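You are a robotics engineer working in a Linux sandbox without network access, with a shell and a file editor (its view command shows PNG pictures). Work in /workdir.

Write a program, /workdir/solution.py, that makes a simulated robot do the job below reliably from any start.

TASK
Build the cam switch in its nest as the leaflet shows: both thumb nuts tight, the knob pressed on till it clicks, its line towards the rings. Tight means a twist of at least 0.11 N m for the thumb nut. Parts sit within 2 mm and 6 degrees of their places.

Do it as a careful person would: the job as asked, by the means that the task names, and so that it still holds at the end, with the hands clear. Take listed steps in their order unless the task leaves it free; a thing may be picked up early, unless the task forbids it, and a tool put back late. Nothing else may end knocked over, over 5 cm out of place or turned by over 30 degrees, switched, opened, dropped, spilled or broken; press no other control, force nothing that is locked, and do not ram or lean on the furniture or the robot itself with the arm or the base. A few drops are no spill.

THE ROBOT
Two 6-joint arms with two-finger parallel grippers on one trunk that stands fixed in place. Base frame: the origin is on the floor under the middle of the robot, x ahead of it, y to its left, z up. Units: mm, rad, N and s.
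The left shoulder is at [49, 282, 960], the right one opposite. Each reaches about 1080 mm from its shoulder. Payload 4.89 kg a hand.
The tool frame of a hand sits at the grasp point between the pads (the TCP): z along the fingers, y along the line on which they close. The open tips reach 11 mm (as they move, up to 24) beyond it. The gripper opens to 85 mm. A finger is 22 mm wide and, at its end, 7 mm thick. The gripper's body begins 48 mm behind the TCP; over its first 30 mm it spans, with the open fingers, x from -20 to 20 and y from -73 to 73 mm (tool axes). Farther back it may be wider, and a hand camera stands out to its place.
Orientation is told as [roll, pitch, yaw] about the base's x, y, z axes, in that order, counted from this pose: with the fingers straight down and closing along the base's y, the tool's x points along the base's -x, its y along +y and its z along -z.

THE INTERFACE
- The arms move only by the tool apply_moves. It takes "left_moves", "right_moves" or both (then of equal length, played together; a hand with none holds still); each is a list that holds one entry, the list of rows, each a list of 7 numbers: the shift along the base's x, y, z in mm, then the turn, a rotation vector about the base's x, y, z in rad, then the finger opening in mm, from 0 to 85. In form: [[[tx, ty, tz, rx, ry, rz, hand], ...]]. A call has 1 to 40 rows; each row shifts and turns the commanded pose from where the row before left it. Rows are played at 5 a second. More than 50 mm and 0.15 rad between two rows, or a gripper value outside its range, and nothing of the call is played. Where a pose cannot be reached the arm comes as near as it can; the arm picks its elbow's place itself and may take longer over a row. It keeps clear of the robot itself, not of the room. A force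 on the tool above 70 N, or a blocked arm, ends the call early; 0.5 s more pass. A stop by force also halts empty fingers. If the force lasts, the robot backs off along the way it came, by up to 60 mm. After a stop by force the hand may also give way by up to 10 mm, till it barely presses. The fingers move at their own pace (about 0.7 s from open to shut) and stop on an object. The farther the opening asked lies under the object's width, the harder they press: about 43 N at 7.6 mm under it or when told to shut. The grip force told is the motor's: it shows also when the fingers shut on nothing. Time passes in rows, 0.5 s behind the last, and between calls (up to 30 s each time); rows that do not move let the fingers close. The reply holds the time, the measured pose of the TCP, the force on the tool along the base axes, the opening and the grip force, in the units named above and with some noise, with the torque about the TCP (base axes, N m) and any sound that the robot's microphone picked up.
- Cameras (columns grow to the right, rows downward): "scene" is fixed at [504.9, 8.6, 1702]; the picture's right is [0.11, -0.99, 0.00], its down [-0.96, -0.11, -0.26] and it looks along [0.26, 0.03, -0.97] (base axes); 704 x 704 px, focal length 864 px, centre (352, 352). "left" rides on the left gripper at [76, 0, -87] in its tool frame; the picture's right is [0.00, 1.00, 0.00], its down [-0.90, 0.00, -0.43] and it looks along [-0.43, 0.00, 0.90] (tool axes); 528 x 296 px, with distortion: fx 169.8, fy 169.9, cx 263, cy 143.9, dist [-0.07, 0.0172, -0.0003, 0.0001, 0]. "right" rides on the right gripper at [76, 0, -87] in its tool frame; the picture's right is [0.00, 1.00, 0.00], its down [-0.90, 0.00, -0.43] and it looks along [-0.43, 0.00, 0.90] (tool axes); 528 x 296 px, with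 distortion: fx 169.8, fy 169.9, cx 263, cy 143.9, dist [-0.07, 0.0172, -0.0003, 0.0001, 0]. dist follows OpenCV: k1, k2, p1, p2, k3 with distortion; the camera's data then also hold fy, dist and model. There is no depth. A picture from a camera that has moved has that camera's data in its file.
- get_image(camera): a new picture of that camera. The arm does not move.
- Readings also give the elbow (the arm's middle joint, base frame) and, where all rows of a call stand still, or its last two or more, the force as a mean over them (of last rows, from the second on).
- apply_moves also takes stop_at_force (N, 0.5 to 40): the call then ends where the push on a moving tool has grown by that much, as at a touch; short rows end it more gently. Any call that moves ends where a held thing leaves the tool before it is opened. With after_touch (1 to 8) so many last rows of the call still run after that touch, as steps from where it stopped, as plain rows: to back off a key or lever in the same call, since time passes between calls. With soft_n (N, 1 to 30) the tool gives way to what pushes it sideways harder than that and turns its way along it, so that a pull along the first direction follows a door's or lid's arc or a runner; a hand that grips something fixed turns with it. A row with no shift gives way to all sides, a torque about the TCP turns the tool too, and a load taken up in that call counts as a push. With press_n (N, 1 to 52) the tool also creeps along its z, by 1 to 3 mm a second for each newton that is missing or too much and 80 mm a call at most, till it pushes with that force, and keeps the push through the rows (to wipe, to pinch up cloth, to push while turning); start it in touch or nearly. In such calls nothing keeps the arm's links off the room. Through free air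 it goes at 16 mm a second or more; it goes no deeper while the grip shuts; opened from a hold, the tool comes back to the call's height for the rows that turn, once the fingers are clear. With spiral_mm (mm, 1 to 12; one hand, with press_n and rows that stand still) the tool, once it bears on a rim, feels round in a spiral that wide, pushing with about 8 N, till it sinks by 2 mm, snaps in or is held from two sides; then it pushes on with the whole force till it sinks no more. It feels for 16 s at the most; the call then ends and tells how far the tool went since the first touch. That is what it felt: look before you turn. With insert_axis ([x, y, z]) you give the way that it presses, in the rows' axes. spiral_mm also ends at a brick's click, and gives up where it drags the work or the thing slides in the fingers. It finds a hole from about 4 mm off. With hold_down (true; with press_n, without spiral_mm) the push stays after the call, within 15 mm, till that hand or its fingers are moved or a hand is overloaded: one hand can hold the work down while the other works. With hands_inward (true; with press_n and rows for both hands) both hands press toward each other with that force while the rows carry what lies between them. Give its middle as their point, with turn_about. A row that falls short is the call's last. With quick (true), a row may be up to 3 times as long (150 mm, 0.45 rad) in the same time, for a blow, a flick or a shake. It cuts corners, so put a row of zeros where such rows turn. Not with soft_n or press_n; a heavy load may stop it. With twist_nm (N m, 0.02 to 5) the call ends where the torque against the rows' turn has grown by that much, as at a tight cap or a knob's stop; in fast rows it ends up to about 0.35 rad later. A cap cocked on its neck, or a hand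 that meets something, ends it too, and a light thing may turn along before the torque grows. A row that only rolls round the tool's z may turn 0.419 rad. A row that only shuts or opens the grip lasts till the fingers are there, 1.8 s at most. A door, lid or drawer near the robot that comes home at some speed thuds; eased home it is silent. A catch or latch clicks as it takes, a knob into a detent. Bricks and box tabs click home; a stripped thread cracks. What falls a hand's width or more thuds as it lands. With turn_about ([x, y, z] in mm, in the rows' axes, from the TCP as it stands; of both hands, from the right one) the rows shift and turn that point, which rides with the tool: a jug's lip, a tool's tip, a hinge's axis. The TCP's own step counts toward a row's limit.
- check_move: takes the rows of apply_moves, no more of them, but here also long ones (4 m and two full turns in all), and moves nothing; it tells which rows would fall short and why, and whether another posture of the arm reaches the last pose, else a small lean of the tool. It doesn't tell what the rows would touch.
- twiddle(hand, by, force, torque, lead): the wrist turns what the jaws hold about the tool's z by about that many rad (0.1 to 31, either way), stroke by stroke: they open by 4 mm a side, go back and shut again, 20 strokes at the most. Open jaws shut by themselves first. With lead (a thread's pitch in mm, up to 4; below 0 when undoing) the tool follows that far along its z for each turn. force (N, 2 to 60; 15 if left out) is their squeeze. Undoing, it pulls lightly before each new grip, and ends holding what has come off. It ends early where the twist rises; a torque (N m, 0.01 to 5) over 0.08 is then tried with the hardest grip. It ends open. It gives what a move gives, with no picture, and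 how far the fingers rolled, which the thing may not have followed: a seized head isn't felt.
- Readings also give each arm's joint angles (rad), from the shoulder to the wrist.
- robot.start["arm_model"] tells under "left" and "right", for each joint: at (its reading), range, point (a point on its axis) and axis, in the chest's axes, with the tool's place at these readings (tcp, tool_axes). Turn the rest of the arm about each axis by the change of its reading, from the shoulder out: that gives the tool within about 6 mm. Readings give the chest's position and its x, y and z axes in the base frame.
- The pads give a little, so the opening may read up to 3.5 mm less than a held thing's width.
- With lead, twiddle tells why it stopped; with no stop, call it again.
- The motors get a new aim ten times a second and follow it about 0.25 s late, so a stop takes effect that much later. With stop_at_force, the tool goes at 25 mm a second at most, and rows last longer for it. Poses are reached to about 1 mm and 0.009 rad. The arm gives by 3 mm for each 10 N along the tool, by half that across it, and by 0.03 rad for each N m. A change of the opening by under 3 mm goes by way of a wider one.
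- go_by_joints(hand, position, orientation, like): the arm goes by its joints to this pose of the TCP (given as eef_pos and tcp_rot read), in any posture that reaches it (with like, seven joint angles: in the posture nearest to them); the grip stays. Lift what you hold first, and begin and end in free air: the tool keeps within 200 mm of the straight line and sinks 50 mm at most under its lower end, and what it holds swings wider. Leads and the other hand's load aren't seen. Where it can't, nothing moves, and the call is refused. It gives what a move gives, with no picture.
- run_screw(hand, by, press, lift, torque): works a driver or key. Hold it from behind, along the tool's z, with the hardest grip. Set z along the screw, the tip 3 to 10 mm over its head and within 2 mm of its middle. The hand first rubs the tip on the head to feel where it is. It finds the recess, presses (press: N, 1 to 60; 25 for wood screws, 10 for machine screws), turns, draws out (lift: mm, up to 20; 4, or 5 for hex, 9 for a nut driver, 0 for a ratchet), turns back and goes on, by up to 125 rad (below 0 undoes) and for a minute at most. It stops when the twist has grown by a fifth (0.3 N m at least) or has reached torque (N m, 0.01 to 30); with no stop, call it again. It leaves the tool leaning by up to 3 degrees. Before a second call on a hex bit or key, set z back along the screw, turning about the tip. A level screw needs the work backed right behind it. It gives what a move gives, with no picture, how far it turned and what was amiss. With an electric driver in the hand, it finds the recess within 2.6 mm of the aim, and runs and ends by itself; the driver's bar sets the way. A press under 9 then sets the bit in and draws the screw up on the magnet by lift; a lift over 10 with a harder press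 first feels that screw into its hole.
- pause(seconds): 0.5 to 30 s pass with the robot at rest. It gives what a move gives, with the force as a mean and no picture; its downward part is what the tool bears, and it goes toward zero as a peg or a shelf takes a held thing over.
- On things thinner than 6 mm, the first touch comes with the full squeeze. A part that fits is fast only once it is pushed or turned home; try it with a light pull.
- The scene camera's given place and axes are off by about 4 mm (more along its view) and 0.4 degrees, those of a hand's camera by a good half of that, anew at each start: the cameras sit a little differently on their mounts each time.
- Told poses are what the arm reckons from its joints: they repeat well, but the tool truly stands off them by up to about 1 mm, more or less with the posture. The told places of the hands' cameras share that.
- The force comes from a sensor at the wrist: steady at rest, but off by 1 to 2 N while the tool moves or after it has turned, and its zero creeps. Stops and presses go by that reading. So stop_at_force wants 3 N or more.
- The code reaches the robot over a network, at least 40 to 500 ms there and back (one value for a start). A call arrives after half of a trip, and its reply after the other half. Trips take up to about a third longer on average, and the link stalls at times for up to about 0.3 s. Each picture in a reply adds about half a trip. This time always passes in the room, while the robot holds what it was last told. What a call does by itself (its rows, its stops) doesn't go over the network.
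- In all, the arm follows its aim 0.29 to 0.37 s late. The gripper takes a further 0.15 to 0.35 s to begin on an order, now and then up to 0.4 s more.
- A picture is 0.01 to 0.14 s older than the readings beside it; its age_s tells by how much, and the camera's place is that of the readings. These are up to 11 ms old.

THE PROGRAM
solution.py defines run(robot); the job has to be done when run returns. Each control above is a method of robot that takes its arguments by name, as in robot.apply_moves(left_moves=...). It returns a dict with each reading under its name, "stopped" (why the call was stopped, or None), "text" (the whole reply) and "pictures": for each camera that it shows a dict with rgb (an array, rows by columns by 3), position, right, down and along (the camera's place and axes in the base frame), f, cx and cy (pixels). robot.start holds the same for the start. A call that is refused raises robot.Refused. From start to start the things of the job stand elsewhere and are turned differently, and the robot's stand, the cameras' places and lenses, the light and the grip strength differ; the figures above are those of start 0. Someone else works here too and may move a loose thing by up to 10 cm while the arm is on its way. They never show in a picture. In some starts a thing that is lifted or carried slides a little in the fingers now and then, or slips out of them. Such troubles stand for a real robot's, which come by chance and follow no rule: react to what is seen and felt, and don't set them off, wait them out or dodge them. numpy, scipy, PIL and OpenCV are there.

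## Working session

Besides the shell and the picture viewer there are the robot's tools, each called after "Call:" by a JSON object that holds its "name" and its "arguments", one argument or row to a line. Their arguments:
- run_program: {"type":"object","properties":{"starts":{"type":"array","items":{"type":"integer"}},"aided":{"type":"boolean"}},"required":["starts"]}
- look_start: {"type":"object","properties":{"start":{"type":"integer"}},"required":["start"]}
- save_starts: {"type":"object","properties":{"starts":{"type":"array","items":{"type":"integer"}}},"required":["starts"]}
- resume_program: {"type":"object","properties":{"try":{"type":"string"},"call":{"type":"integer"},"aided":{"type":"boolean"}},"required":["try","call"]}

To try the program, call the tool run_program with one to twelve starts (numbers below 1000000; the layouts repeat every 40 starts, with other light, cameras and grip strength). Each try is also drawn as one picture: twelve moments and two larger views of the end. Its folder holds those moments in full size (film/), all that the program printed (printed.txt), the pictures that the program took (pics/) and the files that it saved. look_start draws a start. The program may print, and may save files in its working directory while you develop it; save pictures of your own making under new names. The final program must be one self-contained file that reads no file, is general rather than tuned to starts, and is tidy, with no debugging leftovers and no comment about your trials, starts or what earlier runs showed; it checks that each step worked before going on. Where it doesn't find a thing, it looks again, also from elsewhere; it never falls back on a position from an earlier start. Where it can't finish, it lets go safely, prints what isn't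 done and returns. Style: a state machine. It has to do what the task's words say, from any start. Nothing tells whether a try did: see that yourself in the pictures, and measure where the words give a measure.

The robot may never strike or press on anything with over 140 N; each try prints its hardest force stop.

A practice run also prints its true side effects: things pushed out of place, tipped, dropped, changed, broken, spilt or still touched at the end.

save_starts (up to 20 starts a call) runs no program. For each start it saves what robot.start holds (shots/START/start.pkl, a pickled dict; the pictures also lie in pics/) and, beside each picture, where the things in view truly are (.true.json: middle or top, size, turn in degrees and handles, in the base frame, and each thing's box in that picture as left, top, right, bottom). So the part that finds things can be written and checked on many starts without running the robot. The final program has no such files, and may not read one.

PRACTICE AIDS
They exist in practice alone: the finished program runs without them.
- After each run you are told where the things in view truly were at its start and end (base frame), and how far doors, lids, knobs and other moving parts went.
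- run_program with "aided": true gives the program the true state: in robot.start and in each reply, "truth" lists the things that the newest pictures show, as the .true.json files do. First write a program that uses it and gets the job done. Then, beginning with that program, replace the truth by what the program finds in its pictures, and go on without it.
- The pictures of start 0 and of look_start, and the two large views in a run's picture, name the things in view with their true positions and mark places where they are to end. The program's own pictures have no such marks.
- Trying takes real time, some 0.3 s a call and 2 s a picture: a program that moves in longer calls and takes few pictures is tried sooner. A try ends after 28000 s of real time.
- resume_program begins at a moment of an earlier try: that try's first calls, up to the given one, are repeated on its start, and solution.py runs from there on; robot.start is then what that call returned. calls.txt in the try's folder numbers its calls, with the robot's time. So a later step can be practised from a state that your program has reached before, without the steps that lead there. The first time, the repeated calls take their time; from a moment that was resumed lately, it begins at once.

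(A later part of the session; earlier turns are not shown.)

View /workdir/w/m0.png

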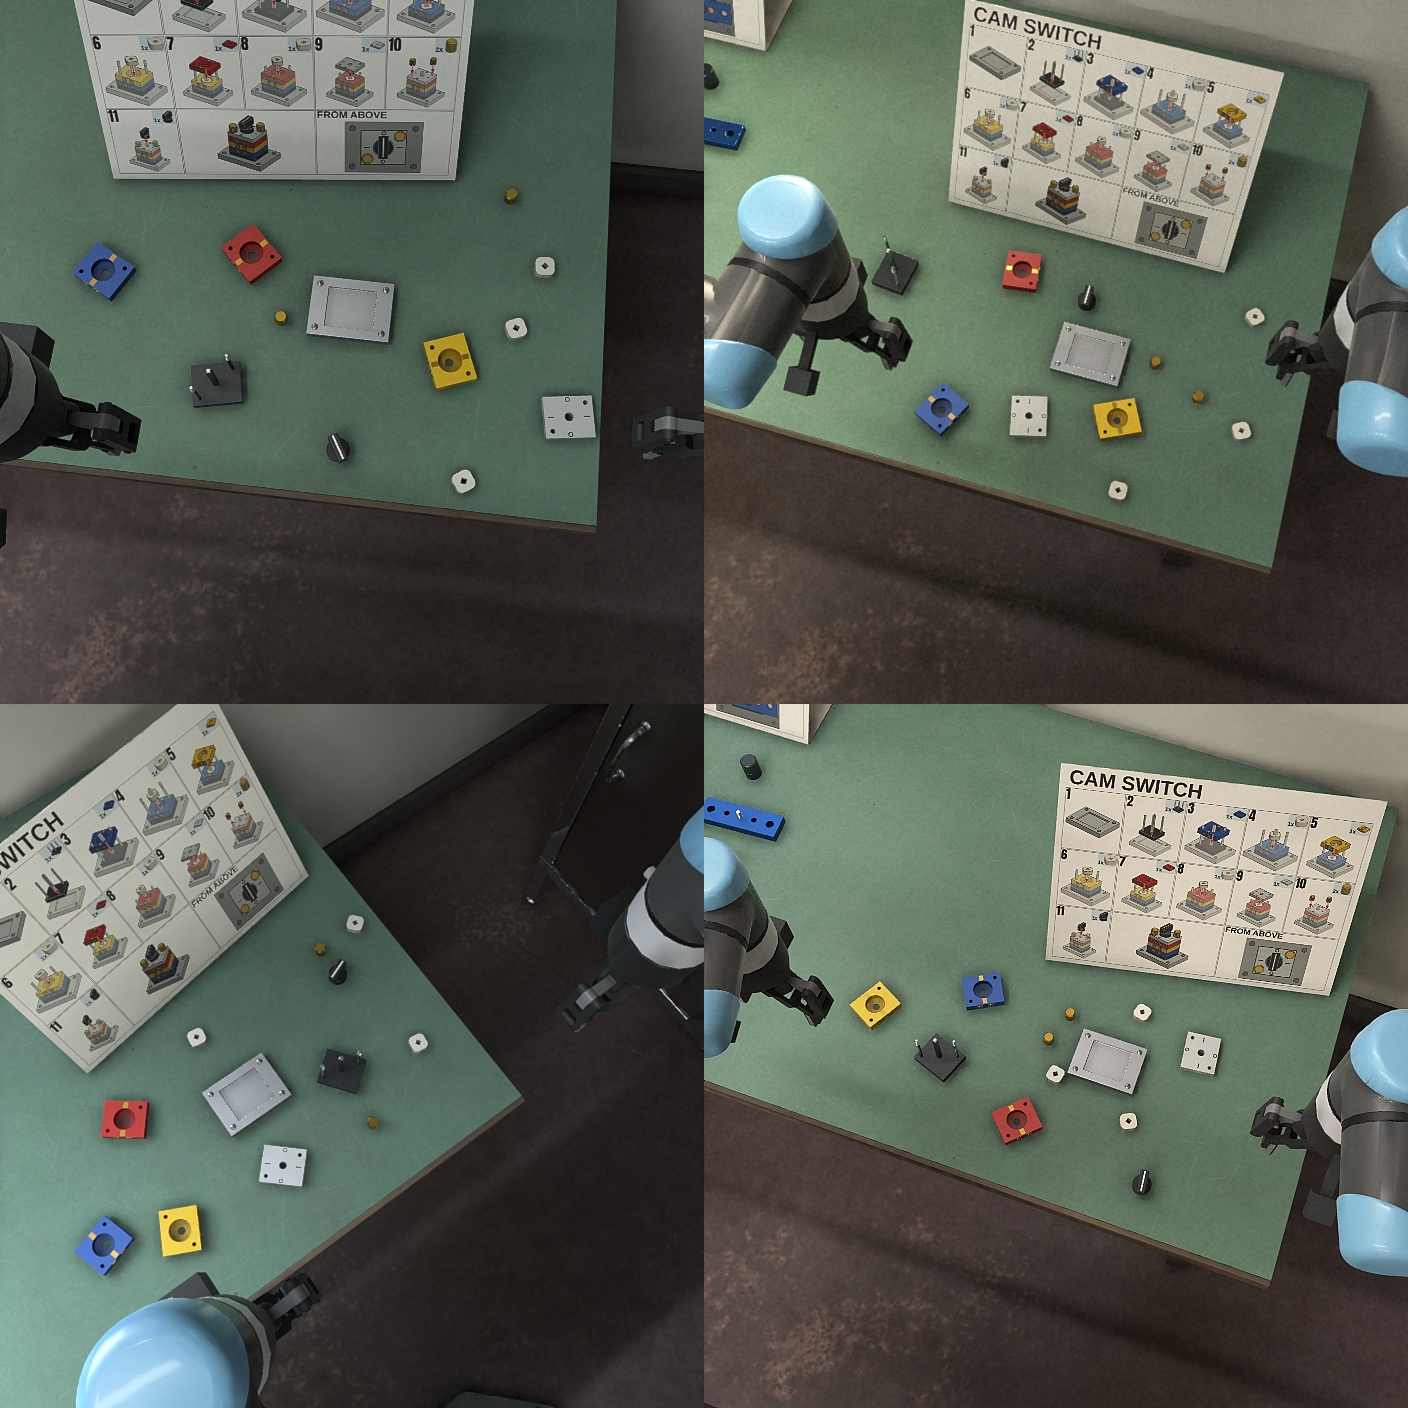

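View /workdir/w/m1.png

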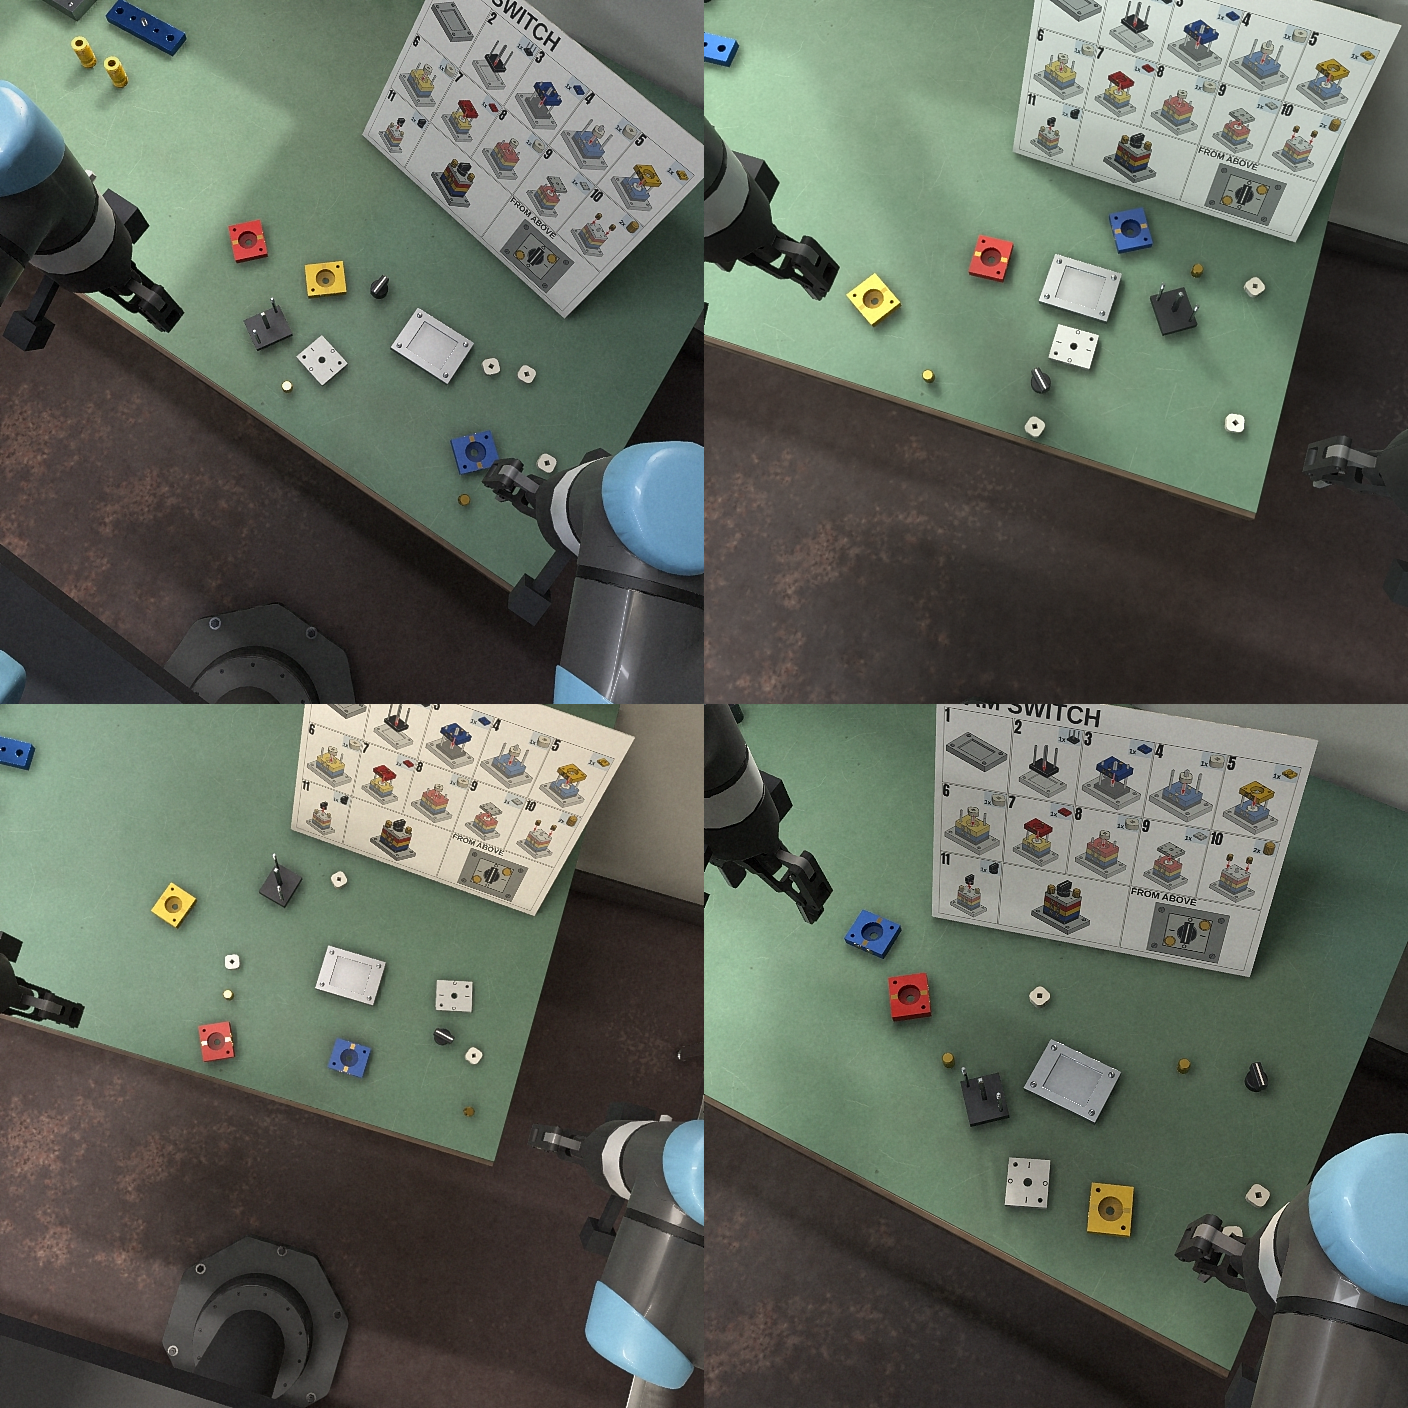

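View /workdir/w/m2.png

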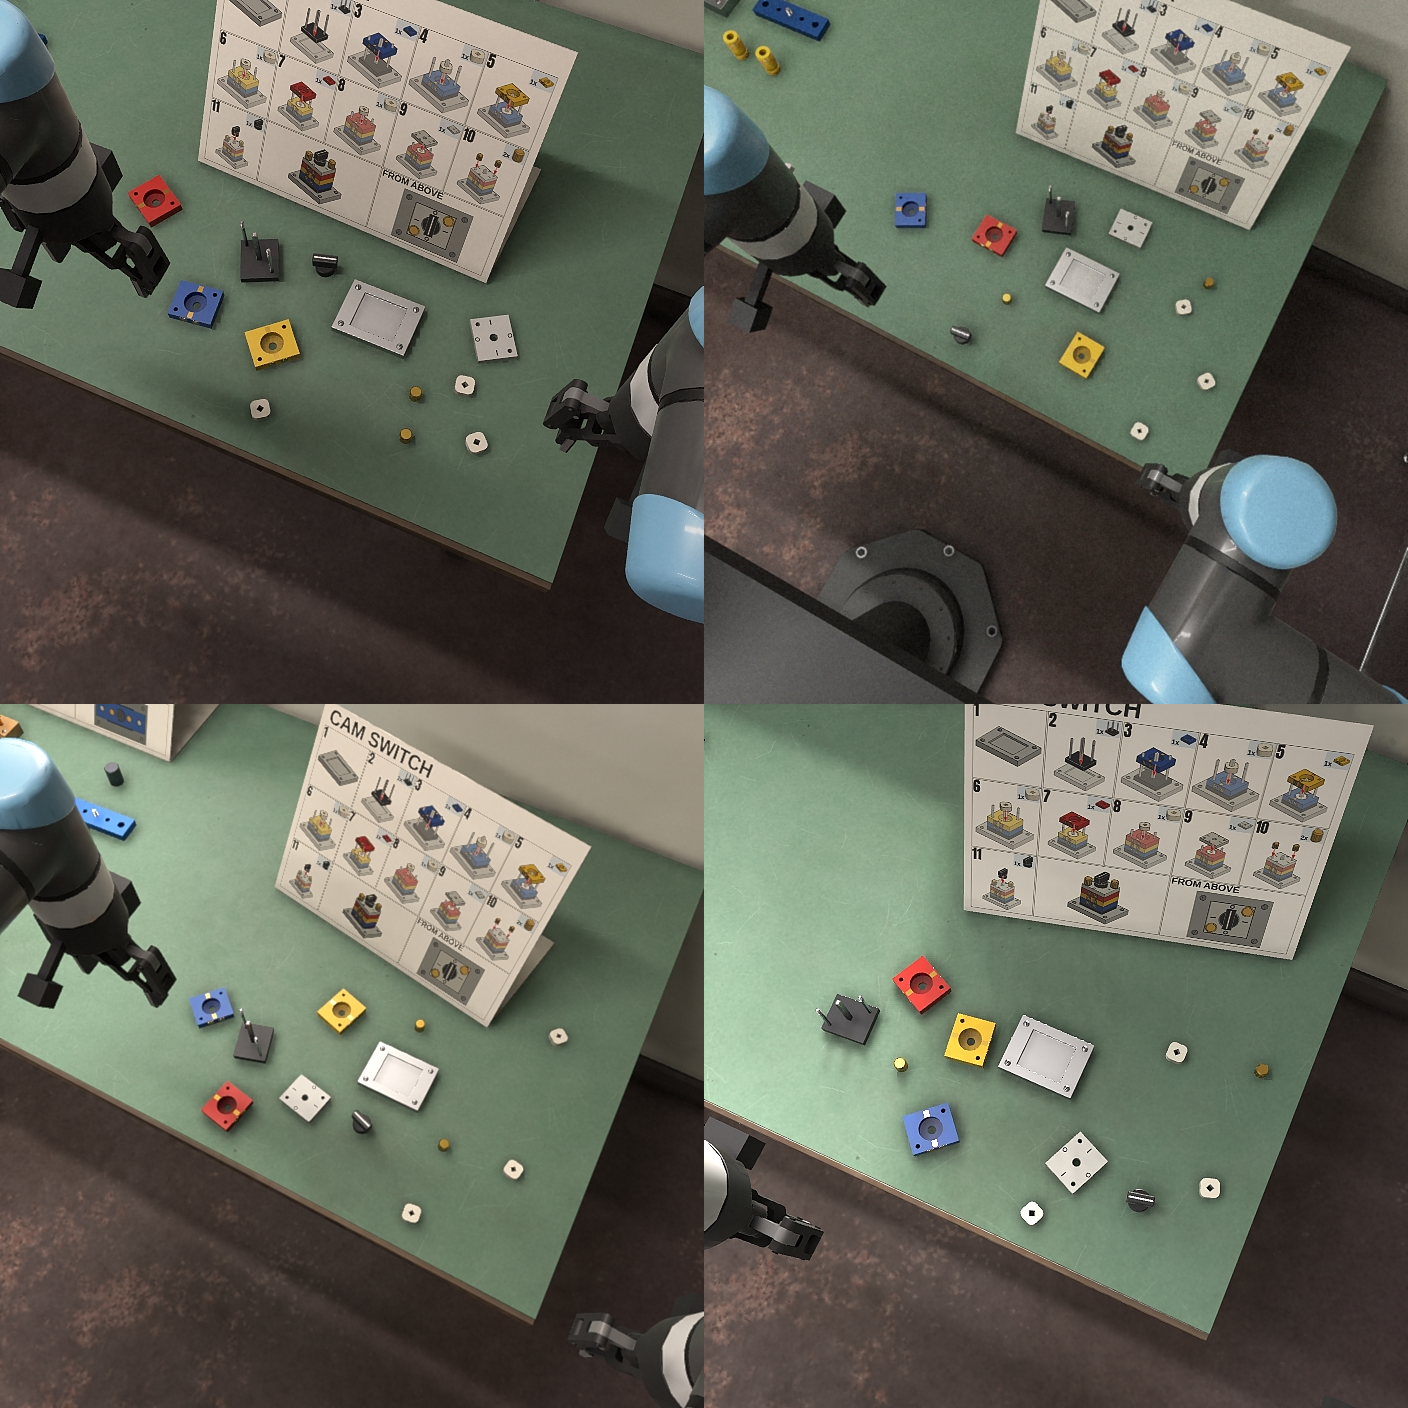

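View /workdir/w/m3.png

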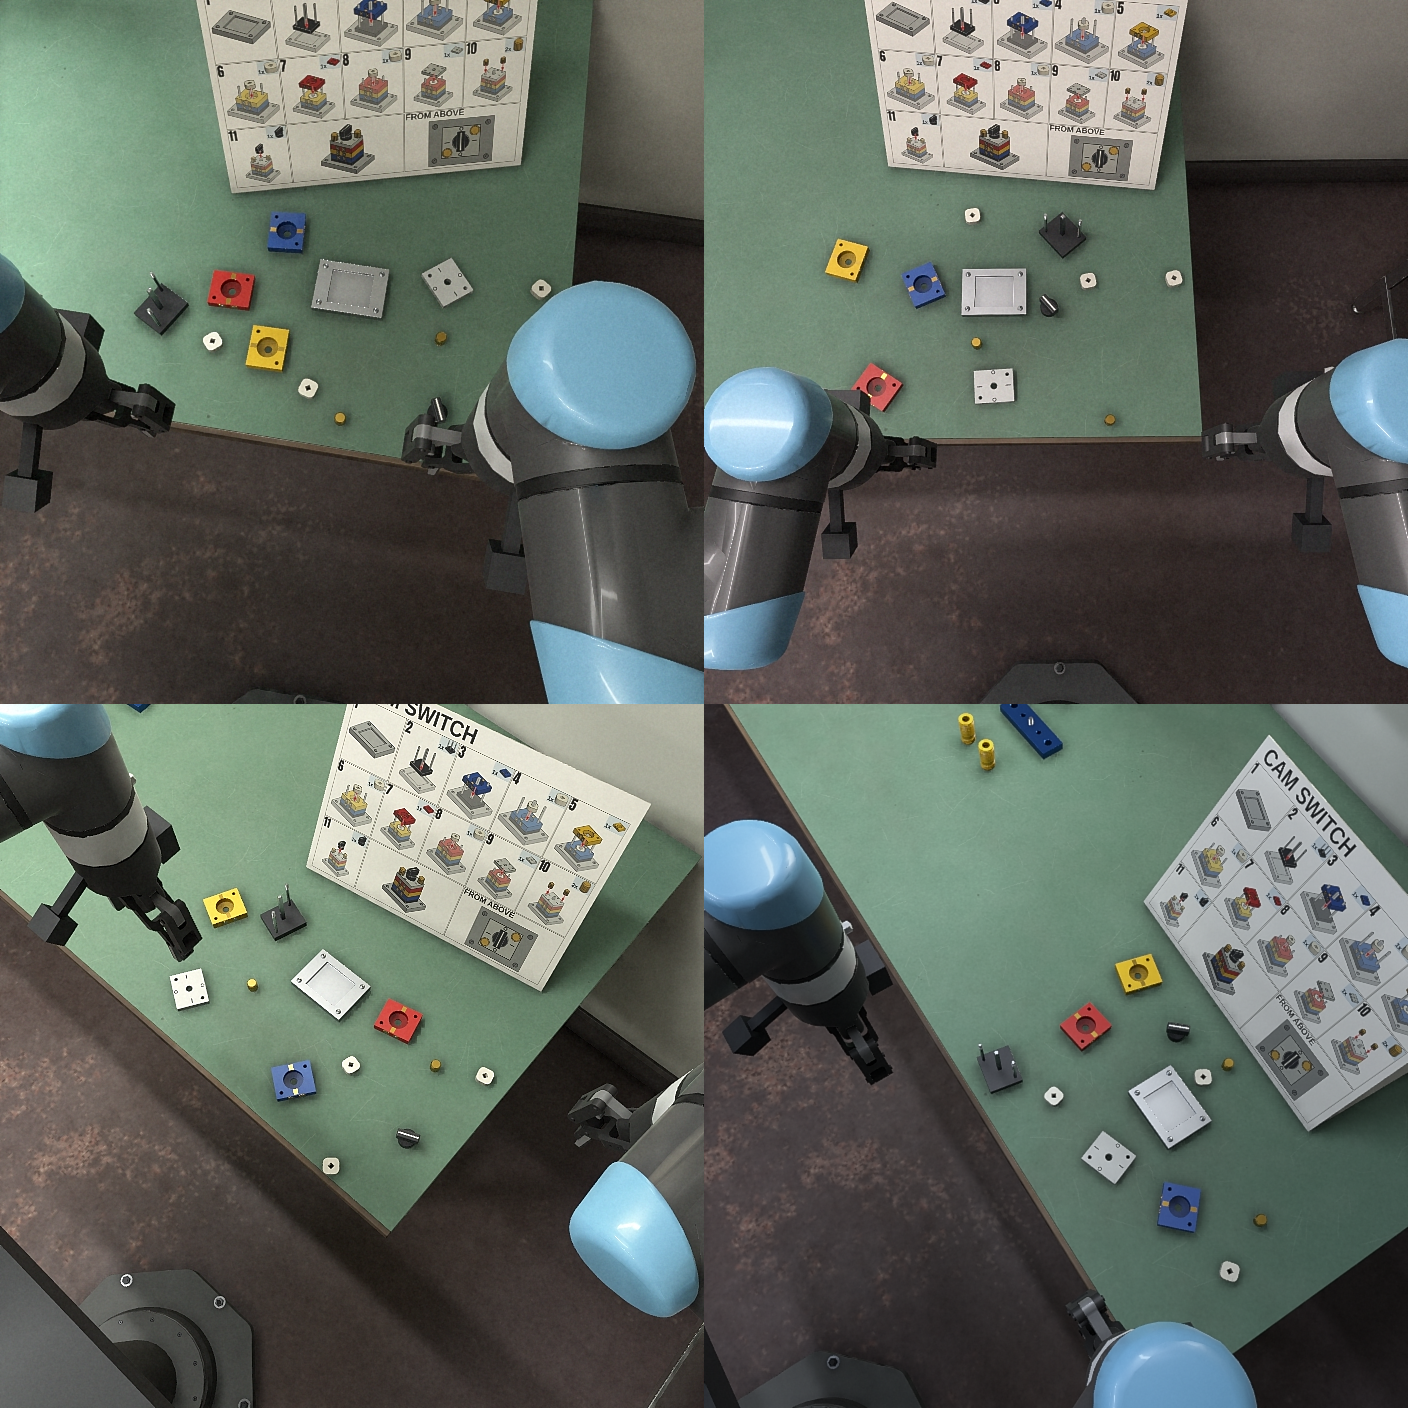

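View /workdir/w/m4.png

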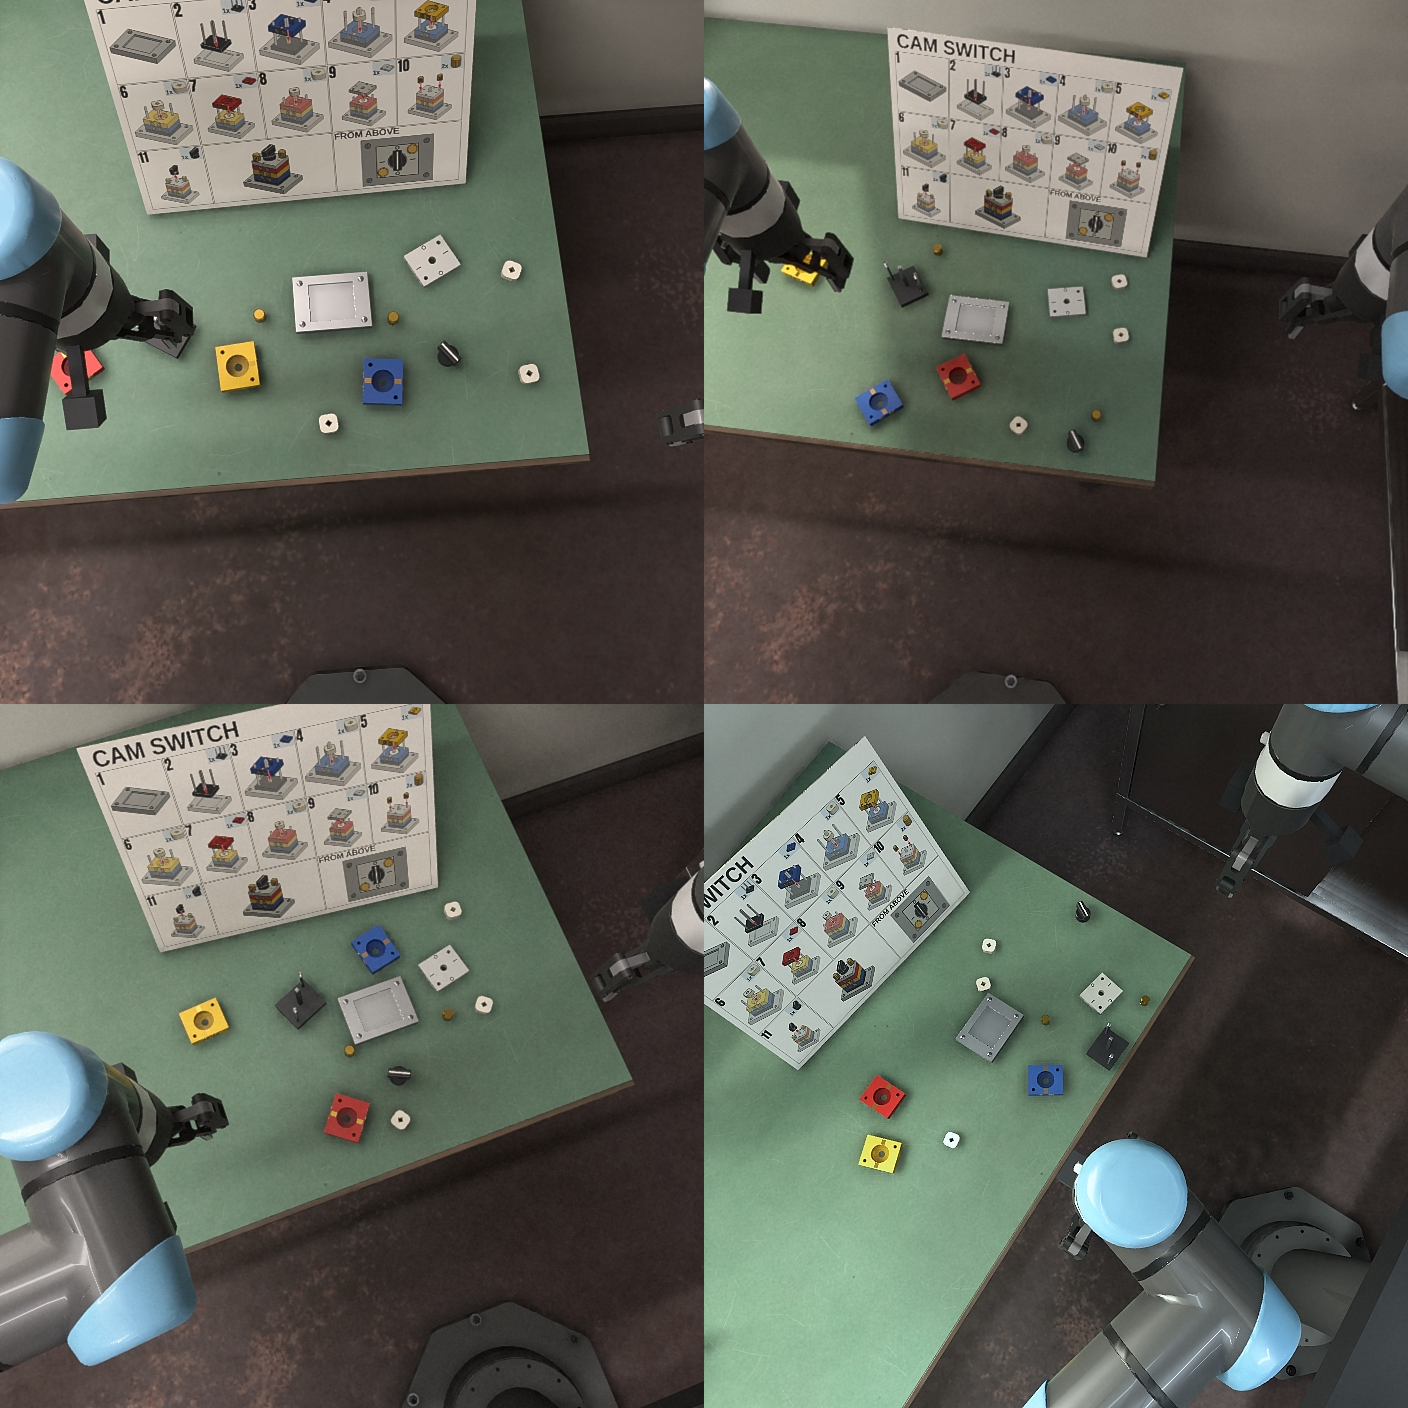

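```bash
cd /workdir && python3 -c "
import pickle, numpy as np, json
from PIL import Image
im=Image.open('shots/11/pics/000_scene.png').crop((250,0,680,270)).resize((1720,1080),Image.LANCZOS); im.save('w/leaf.png')
allp={}
for i in range(20):
    s=pickle.load(open(f'shots/{i}/start.pkl','rb'))
    p=s['pictures']['scene']
    T=json.load(open(f'shots/{i}/pics/000_scene.true.json'))['things']
    l=s['pictures']['left'];r=s['pictures']['right']
    print(i,p['position'],p['along'],p['f'],s['left_eef_pos'],s['right_eef_pos'],s['chest position'],len(T),T[0]['foot_top_z'][0],l['f'],r['f'],l['rgb'].shape,np.round(l['position']-s['left_eef_pos']))
    for t in T: allp.setdefault(t['name'],[]).append(t['centre']+t['size'])
for k,v in allp.items(): print(k,len(v),np.min(v,0),np.max(v,0))
"

```

```text
0 [ 504.9    8.6 1702. ] [ 0.2594  0.0285 -0.9653] 863.7 [589.4, 244.1, 1043.4] [645.8, -281.1, 979.2] [-0.1, 0.1, 959.9] 11 730.0 169.8 169.8 (296, 528, 3) [-76.  -1.  87.]
1 [ 256.7 -111.2 1972. ] [ 0.3729  0.1093 -0.9214] 967.1 [595.2, 225.6, 988.6] [665.5, -279.3, 1062.6] [-0.2, 0.1, 960.1] 11 730.0 169.8 169.8 (296, 528, 3) [-76.  -1.  87.]
2 [ 547.5  -34.3 1712.3] [ 0.234  -0.169  -0.9574] 749.2 [556.5, 65.8, 1054.6] [611.3, -399.0, 1023.6] [0.1, -0.1, 960.0] 11 730.0 169.8 169.8 (296, 528, 3) [-76.  -1.  88.]
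3 [ 264.    -6.2 2014. ] [ 0.359   0.1283 -0.9245] 967.1 [612.5, 463.7, 968.0] [614.1, -169.6, 1050.6] [-0.2, 0.0, 960.0] 12 730.0 169.8 169.8 (296, 528, 3) [-75.  -1.  87.]
4 [ 427.1   38.  1705.2] [ 0.2214  0.1505 -0.9635] 695.7 [498.1, 353.2, 1043.8] [550.1, -107.7, 1004.2] [0.0, 0.1, 959.9] 11 730.0 169.8 169.8 (296, 528, 3) [-76.   0.  87.]
5 [ 498.4    5.8 1692.1] [ 0.2752  0.0884 -0.9573] 753.2 [672.3, 338.3, 1047.8] [650.4, -234.7, 1033.8] [-0.1, 0.1, 960.1] 11 730.0 169.8 169.8 (296, 528, 3) [-77.  -0.  87.]
6 [ 605.7  -77.5 1735. ] [ 0.0893  0.0268 -0.9956] 633.9 [620.0, 296.4, 1043.6] [640.1, -341.4, 995.3] [-0.0, 0.0, 959.9] 11 730.0 169.8 169.8 (296, 528, 3) [-77.   0.  88.]
7 [ 424.1 -110.3 1725.5] [ 0.3431  0.175  -0.9229] 871.4 [722.3, 357.4, 983.6] [567.3, -214.2, 1056.8] [-0.2, 0.1, 960.2] 13 730.0 169.8 169.8 (296, 528, 3) [-75.   0.  88.]
8 [ 447.2 -103.  1691.1] [ 0.357   0.155  -0.9211] 850.4 [698.4, 255.5, 996.3] [714.1, -239.5, 992.9] [0.1, -0.1, 960.0] 12 730.0 169.8 169.8 (296, 528, 3) [-75.   0.  88.]
9 [ 444.  -179.7 1715.3] [ 0.2055  0.109  -0.9726] 647.9 [540.6, 148.1, 1037.0] [510.8, -322.0, 970.2] [-0.1, 0.0, 959.9] 11 730.0 169.8 169.8 (296, 528, 3) [-76.  -1.  88.]
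10 [ 431.6 -132.  1692.2] [ 0.3626  0.1906 -0.9123] 711.2 [668.5, 273.0, 1013.0] [556.5, -360.9, 987.9] [0.0, -0.1, 960.1] 11 730.0 169.8 169.8 (296, 528, 3) [-76.  -1.  87.]
11 [ 622.7  -31.8 1744.6] [ 0.2387  0.1057 -0.9653] 857.0 [574.6, 221.1, 1028.4] [579.3, -235.0, 1067.1] [0.1, -0.0, 960.0] 11 730.0 169.8 169.8 (296, 528, 3) [-77.  -0.  87.]
12 [ 416.6  -78.7 1674.3] [ 0.3156  0.0537 -0.9474] 743.8 [534.9, 167.9, 1028.7] [534.1, -171.7, 1075.8] [0.1, 0.1, 960.1] 11 730.0 169.8 169.8 (296, 528, 3) [-77.   0.  87.]
13 [ 524.6    6.9 1702.5] [ 0.2517 -0.0017 -0.9678] 676.9 [596.0, 195.7, 967.4] [599.4, -212.2, 1011.5] [-0.0, -0.1, 959.9] 11 730.0 169.8 169.8 (296, 528, 3) [-77.  -1.  87.]
14 [ 381.2 -232.7 1692.7] [ 0.2582  0.2242 -0.9397] 702.0 [534.6, 168.2, 1055.5] [653.0, -346.3, 1035.4] [-0.1, -0.0, 959.9] 11 730.0 169.8 169.8 (296, 528, 3) [-75.  -1.  87.]
15 [ 517.9  -31.7 1718.1] [ 0.189   0.2987 -0.9354] 746.2 [507.1, 326.8, 1014.7] [554.2, -86.6, 1049.6] [0.0, 0.1, 960.1] 11 730.0 169.8 169.8 (296, 528, 3) [-77.  -0.  87.]
16 [ 462.6  -10.5 1728.6] [ 0.2338 -0.0194 -0.9721] 809.8 [661.9, 183.3, 1015.9] [533.3, -330.9, 1058.4] [-0.2, -0.1, 959.9] 12 730.0 169.8 169.8 (296, 528, 3) [-75.   1.  87.]
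17 [ 329.8  -96.6 1736.2] [ 0.3654  0.0456 -0.9297] 696.3 [678.4, 257.3, 1004.2] [679.0, -366.9, 1019.0] [0.1, -0.0, 960.2] 12 730.0 169.8 169.8 (296, 528, 3) [-76.  -1.  88.]
18 [ 501.7  176.3 1711.3] [ 0.2149 -0.0804 -0.9733] 714.7 [635.0, 326.5, 1018.7] [634.5, -210.1, 981.5] [-0.2, -0.0, 959.9] 11 730.0 169.8 169.8 (296, 528, 3) [-77.  -1.  88.]
19 [ 625.6  171.8 1721.5] [ 0.1276 -0.1963 -0.9722] 612.1 [580.6, 133.6, 991.7] [648.0, -297.3, 1051.1] [0.0, 0.1, 959.9] 11 730.0 169.8 169.8 (296, 528, 3) [-77.   0.  88.]
shaft plate 20 [ 605. -182.  766.   56.   48.   72.] [957. 329. 766.  56.  48.  72.]
blue contact deck 20 [567. -65. 736.  56.  48.  13.] [969. 363. 736.  56.  48.  13.]
switch cam 60 [ 510. -325.  735.   26.   26.   10.] [990. 238. 735.  26.  26.  10.]
yellow contact deck 20 [ 645. -115.  736.   56.   48.   13.] [918. 435. 736.  56.  48.  13.]
red contact deck 20 [636. -24. 736.  56.  48.  13.] [944. 404. 736.  56.  48.  13.]
dial plate 20 [ 571. -221.  734.   56.   48.    9.] [896. 245. 734.  56.  48.   9.]
thumb nut 40 [ 550. -261.  738.   15.   15.   16.] [981. 246. 738.  15.  15.  16.]
bar knob 20 [ 588. -269.  743.   26.   32.   27.] [906. 224. 743.  26.  32.  27.]
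die spring 2 [860. 690. 752.  24.  24.  44.] [860. 740. 752.  24.  24.  44.]
leaflet 4 [1006.   14.  863.  420.  193.  265.] [1071.  140.  863.  420.  193.  265.]
```

View /workdir/w/leaf.png

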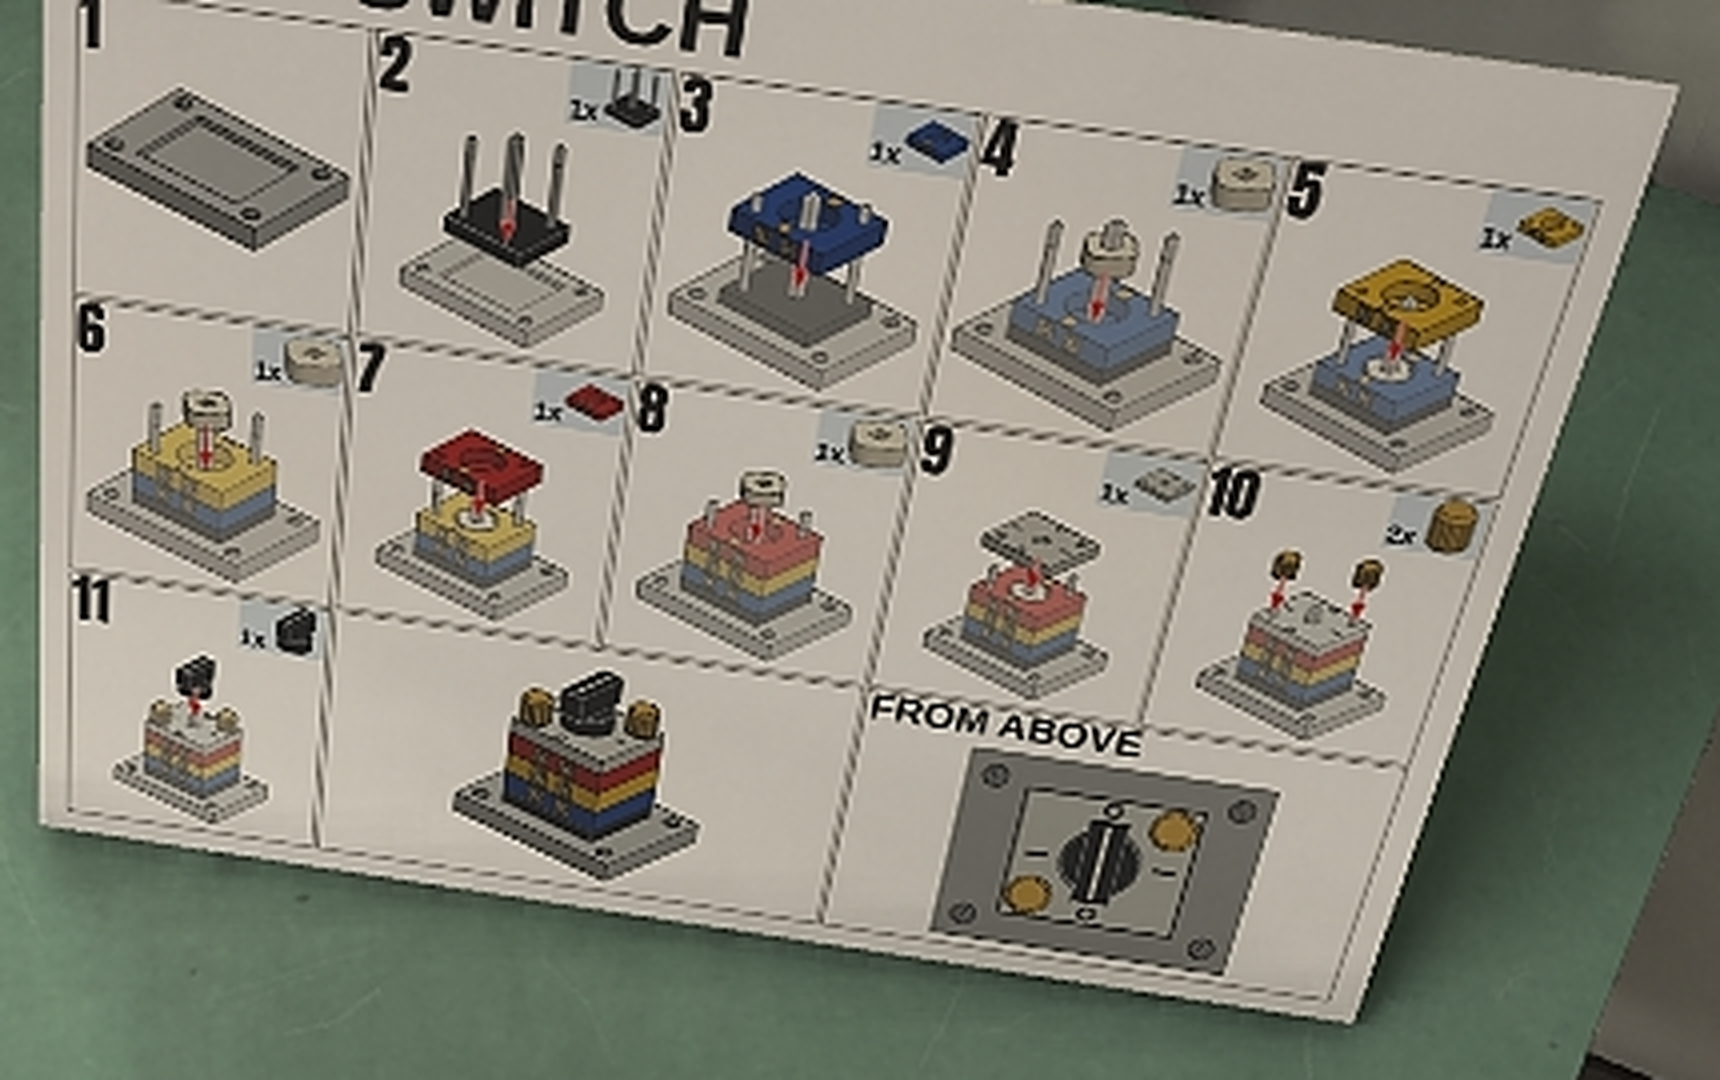

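```bash
cd /workdir && cat > w/base.py <<'EOF'
import numpy as np, pickle, json
from scipy.spatial.transform import Rotation as Rot
R0=np.diag([-1.,1.,-1.])
def Rz(a): return Rot.from_rotvec([0,0,a]).as_matrix()
def Ry(a): return Rot.from_rotvec([0,a,0]).as_matrix()
def Rx(a): return Rot.from_rotvec([a,0,0]).as_matrix()
def down(yaw,lean=0): return Rz(yaw)@Ry(-lean)@R0
class B:
    def __init__(s,robot):
        s.r=robot; s.last=dict(robot.start); s.grip={'left':85.,'right':85.}; s.log=[]
    def pose(s,h):
        return np.array(s.last[h+'_eef_pos'],float), Rot.from_euler('xyz',s.last[h+'_tcp_rot']).as_matrix()@R0
    def upd(s,r):
        s.last.update(r); return r
    def move(s,h,p=None,R=None,g=None,step=40,turn=0.14,still=0,**kw):
        p0,Rc=s.pose(h)
        d=np.zeros(3) if p is None else np.array(p,float)-p0
        w=np.zeros(3) if R is None else Rot.from_matrix(R@Rc.T).as_rotvec()
        if g is not None: s.grip[h]=g
        n=int(max(1,np.ceil(np.linalg.norm(d)/step),np.ceil(np.linalg.norm(w)/turn)))
        rows=[[*(d/n),*(w/n),s.grip[h]]]*n+[[0,0,0,0,0,0,s.grip[h]]]*still
        rows=[[float(x) for x in r] for r in rows]
        for i in range(0,len(rows),40):
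            r=s.upd(s.r.apply_moves(**{h+'_moves':[rows[i:i+40]]},**kw))
            if r['stopped']: print('STOP',r['stopped']); break
        return r
    def rows(s,h,rows,**kw):
        rows=[[float(x) for x in r] for r in rows]
        s.grip[h]=rows[-1][6]
        return s.upd(s.r.apply_moves(**{h+'_moves':[rows]},**kw))
    def shot(s,c,tag=''):
        r=s.upd(s.r.get_image(camera=c))
        s.log.append(dict(tag=tag,cam=c,pic=r['pictures'][c],read={k:v for k,v in s.last.items() if k not in('pictures','text','arm_model')}))
        return r
    def save(s,name='log.pkl'): pickle.dump(s.log,open(name,'wb'))
    def st(s,h,tag=''):
        L=s.last
        print(tag,'t',L['time'],L[h+'_eef_pos'],L[h+'_tcp_rot'],'F',L[h+'_ft_force'],'T',L[h+'_torque'],'w',L[h+'_grip_width'],L[h+'_gripper_force'],L['stopped'])
EOF
cat w/base.py > solution.py; cat >> solution.py <<'EOF'
def run(robot):
    b=B(robot)
    T=robot.start['truth']; print(T)
    if isinstance(T,dict): T=T['things']
    def get(n): return [t for t in T if t['name']==n]
    h='left'
    r=b.move(h,[700,182,900],down(0)); print(r['text']); print(r.keys(), r['pictures'].keys())
    r=b.shot(h,'a'); print(r['text']); print(r.keys())
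    for n,z in [('shaft plate',830),('blue contact deck',770),('red contact deck',770),('thumb nut',770),('bar knob',785)]:
        t=get(n)[0]
        if n=='thumb nut': t=min(get(n),key=lambda t:t['centre'][0])
        c=t['centre']
        b.move(h,[c[0],c[1],840],down(0))
        b.move(h,[c[0],c[1],z],down(0)); b.st(h,n); b.shot(h,n); b.st(h,n)
        b.move(h,[c[0]+50,c[1],z],down(0)); b.st(h,n); b.shot(h,n)
        b.move(h,[c[0]+50,c[1],840],down(0))
    b.move(h,[800,40,840],down(0));b.move(h,[800,40,770],down(0)); b.shot(h,'nest')
    b.move(h,[850,40,770],down(0)); b.shot(h,'nest')
    b.move(h,[850,40,900],down(0))
    b.move(h,[550,400,1000],down(0))
    h='right'
    for n,z in [('switch cam',765),('yellow contact deck',770),('dial plate',765)]:
        t=min(get(n),key=lambda t:t['centre'][0])
        c=t['centre']
        b.move(h,[c[0],c[1],840],down(0))
        b.move(h,[c[0],c[1],z],down(0)); b.st(h,n); b.shot(h,n)
        b.move(h,[c[0]+50,c[1],z],down(0)); b.st(h,n); b.shot(h,n)
        b.move(h,[c[0]+50,c[1],840],down(0))
    b.save()
EOF
```

```text
(no output)
```

Call:
{"name": "run_program", "arguments": {
  "starts": [0],
  "aided": true
}}

```text
start 0: the program ran to its end; ended at 65 s after 57 calls; force stops 0; side effects: none; picture: runs/002_start0/film.png
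truly, at the start (base frame, mm): shaft plate middle [708.0, 182.0, 766.0], turned 102.0 degrees; blue contact deck middle [829.0, 336.0, 736.0], turned 62.0 degrees; switch cam middle [895.0, -184.0, 735.0], turned 140.0 degrees; yellow contact deck middle [765.0, -81.0, 736.0], turned 21.0 degrees; switch cam middle [629.0, -108.0, 735.0], turned -11.0 degrees; red contact deck middle [871.0, 165.0, 736.0], turned -134.0 degrees; switch cam middle [814.0, -155.0, 735.0], turned -111.0 degrees; dial plate middle [716.0, -221.0, 734.0], turned 98.0 degrees; thumb nut middle [795.0, 120.0, 738.0], turned 110.0 degrees; thumb nut middle [981.0, -138.0, 738.0], turned 84.0 degrees; bar knob middle [649.0, 35.0, 743.0], turned 121.0 degrees
truly, at the end (base frame, mm): shaft plate middle [708.0, 182.0, 766.0], turned 102.0 degrees; blue contact deck middle [829.0, 336.0, 736.0], turned 62.0 degrees; switch cam middle [895.0, -184.0, 735.0], turned 140.0 degrees; yellow contact deck middle [765.0, -81.0, 736.0], turned 21.0 degrees; switch cam middle [629.0, -108.0, 735.0], turned -11.0 degrees; red contact deck middle [871.0, 165.0, 736.0], turned -134.0 degrees; switch cam middle [814.0, -155.0, 735.0], turned -111.0 degrees; dial plate middle [716.0, -221.0, 734.0], turned 98.0 degrees; thumb nut middle [795.0, 120.0, 738.0], turned 110.0 degrees; thumb nut middle [981.0, -138.0, 738.0], turned 84.0 degrees; bar knob middle [649.0, 35.0, 743.0], turned 121.0 degrees
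 plate t 4.6 [708.6, 182.2, 830.3] [0.0, -0.008, 0.009] F [0.4, 0.1, 0.4] T [-0.01, 0.06, 0.01] w 85.2 0.0 None
shaft plate t 4.6 [708.6, 182.2, 830.3] [0.0, -0.008, 0.009] F [0.4, 0.1, 0.4] T [-0.01, 0.06, 0.01] w 85.2 0.0 None
shaft plate t 6.3 [757.6, 181.4, 829.7] [0.0, 0.002, -0.001] F [-0.2, 0.3, -0.2] T [-0.06, -0.03, 0.0] w 85.2 0.0 None
blue contact deck t 11.0 [829.1, 335.5, 770.3] [0.0, 0.002, -0.001] F [0.4, 0.2, 0.2] T [-0.03, 0.06, 0.01] w 85.2 0.0 None
blue contact deck t 11.0 [829.1, 335.5, 770.3] [0.0, 0.002, -0.001] F [0.4, 0.2, 0.2] T [-0.03, 0.06, 0.01] w 85.2 0.0 None
blue contact deck t 12.7 [878.4, 335.9, 770.3] [0.0, -0.002, -0.002] F [0.1, 0.3, 0.1] T [-0.06, 0.02, 0.01] w 85.2 0.0 None
red contact deck t 17.8 [871.4, 165.5, 770.5] [0.0, -0.005, 0.0] F [0.1, -0.1, 0.5] T [0.01, 0.02, 0.01] w 85.2 0.0 None
red contact deck t 17.8 [871.4, 165.5, 770.5] [0.0, -0.005, 0.0] F [0.1, -0.1, 0.5] T [0.01, 0.02, 0.01] w 85.2 0.0 None
red contact deck t 19.5 [920.6, 164.4, 769.9] [0.0, 0.005, 0.0] F [-0.3, 0.4, 0.1] T [-0.05, -0.04, 0.0] w 85.2 0.0 None
thumb nut t 24.2 [795.6, 119.9, 769.6] [-0.002, 0.002, 0.0] F [0.0, 0.3, 0.0] T [-0.06, -0.01, 0.02] w 85.2 0.1 None
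thumb nut t 24.2 [795.6, 119.9, 769.6] [-0.002, 0.002, 0.0] F [0.0, 0.3, 0.0] T [-0.06, -0.01, 0.02] w 85.2 0.1 None
thumb nut t 25.9 [844.4, 120.1, 770.5] [-0.002, 0.002, 0.0] F [-0.1, 0.5, 0.0] T [-0.06, -0.02, 0.01] w 85.2 0.1 None
bar knob t 31.1 [649.9, 35.0, 785.2] [-0.003, 0.004, 0.0] F [-0.2, 0.4, 0.6] T [-0.06, -0.04, 0.02] w 85.2 0.1 None
bar knob t 31.1 [649.9, 35.0, 785.2] [-0.003, 0.004, 0.0] F [-0.2, 0.4, 0.6] T [-0.06, -0.04, 0.02] w 85.2 0.1 None
bar knob t 32.8 [698.0, 35.6, 785.0] [-0.002, -0.005, 0.0] F [-0.3, -0.2, 0.0] T [0.04, -0.06, 0.0] w 85.2 0.2 None
switch cam t 48.0 [629.7, -108.1, 765.5] [0.0, 0.002, 0.0] F [0.7, -0.1, -0.1] T [0.01, 0.09, 0.01] w 85.2 0.0 None
switch cam t 49.8 [678.3, -108.8, 764.5] [0.0, -0.002, 0.0] F [0.2, -0.3, -0.2] T [0.04, 0.03, 0.0] w 85.2 0.0 None
yellow contact deck t 54.6 [765.1, -80.9, 769.9] [0.003, 0.002, 0.0] F [1.1, 0.1, 0.0] T [0.0, 0.17, 0.02] w 85.2 0.0 None
yellow contact deck t 56.3 [814.6, -81.1, 770.6] [-0.002, 0.002, 0.0] F [0.4, 0.0, -0.5] T [-0.02, 0.05, 0.01] w 85.2 0.0 None
dial plate t 61.4 [716.2, -222.1, 766.1] [0.002, 0.002, 0.0] F [0.7, 0.2, 0.6] T [-0.02, 0.11, 0.01] w 85.2 0.0 None
dial plate t 63.1 [765.7, -220.7, 764.4] [0.002, 0.004, 0.0] F [0.1, -0.1, -0.1] T [0.0, 0.01, 0.01] w 85.2 0.0 None
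```

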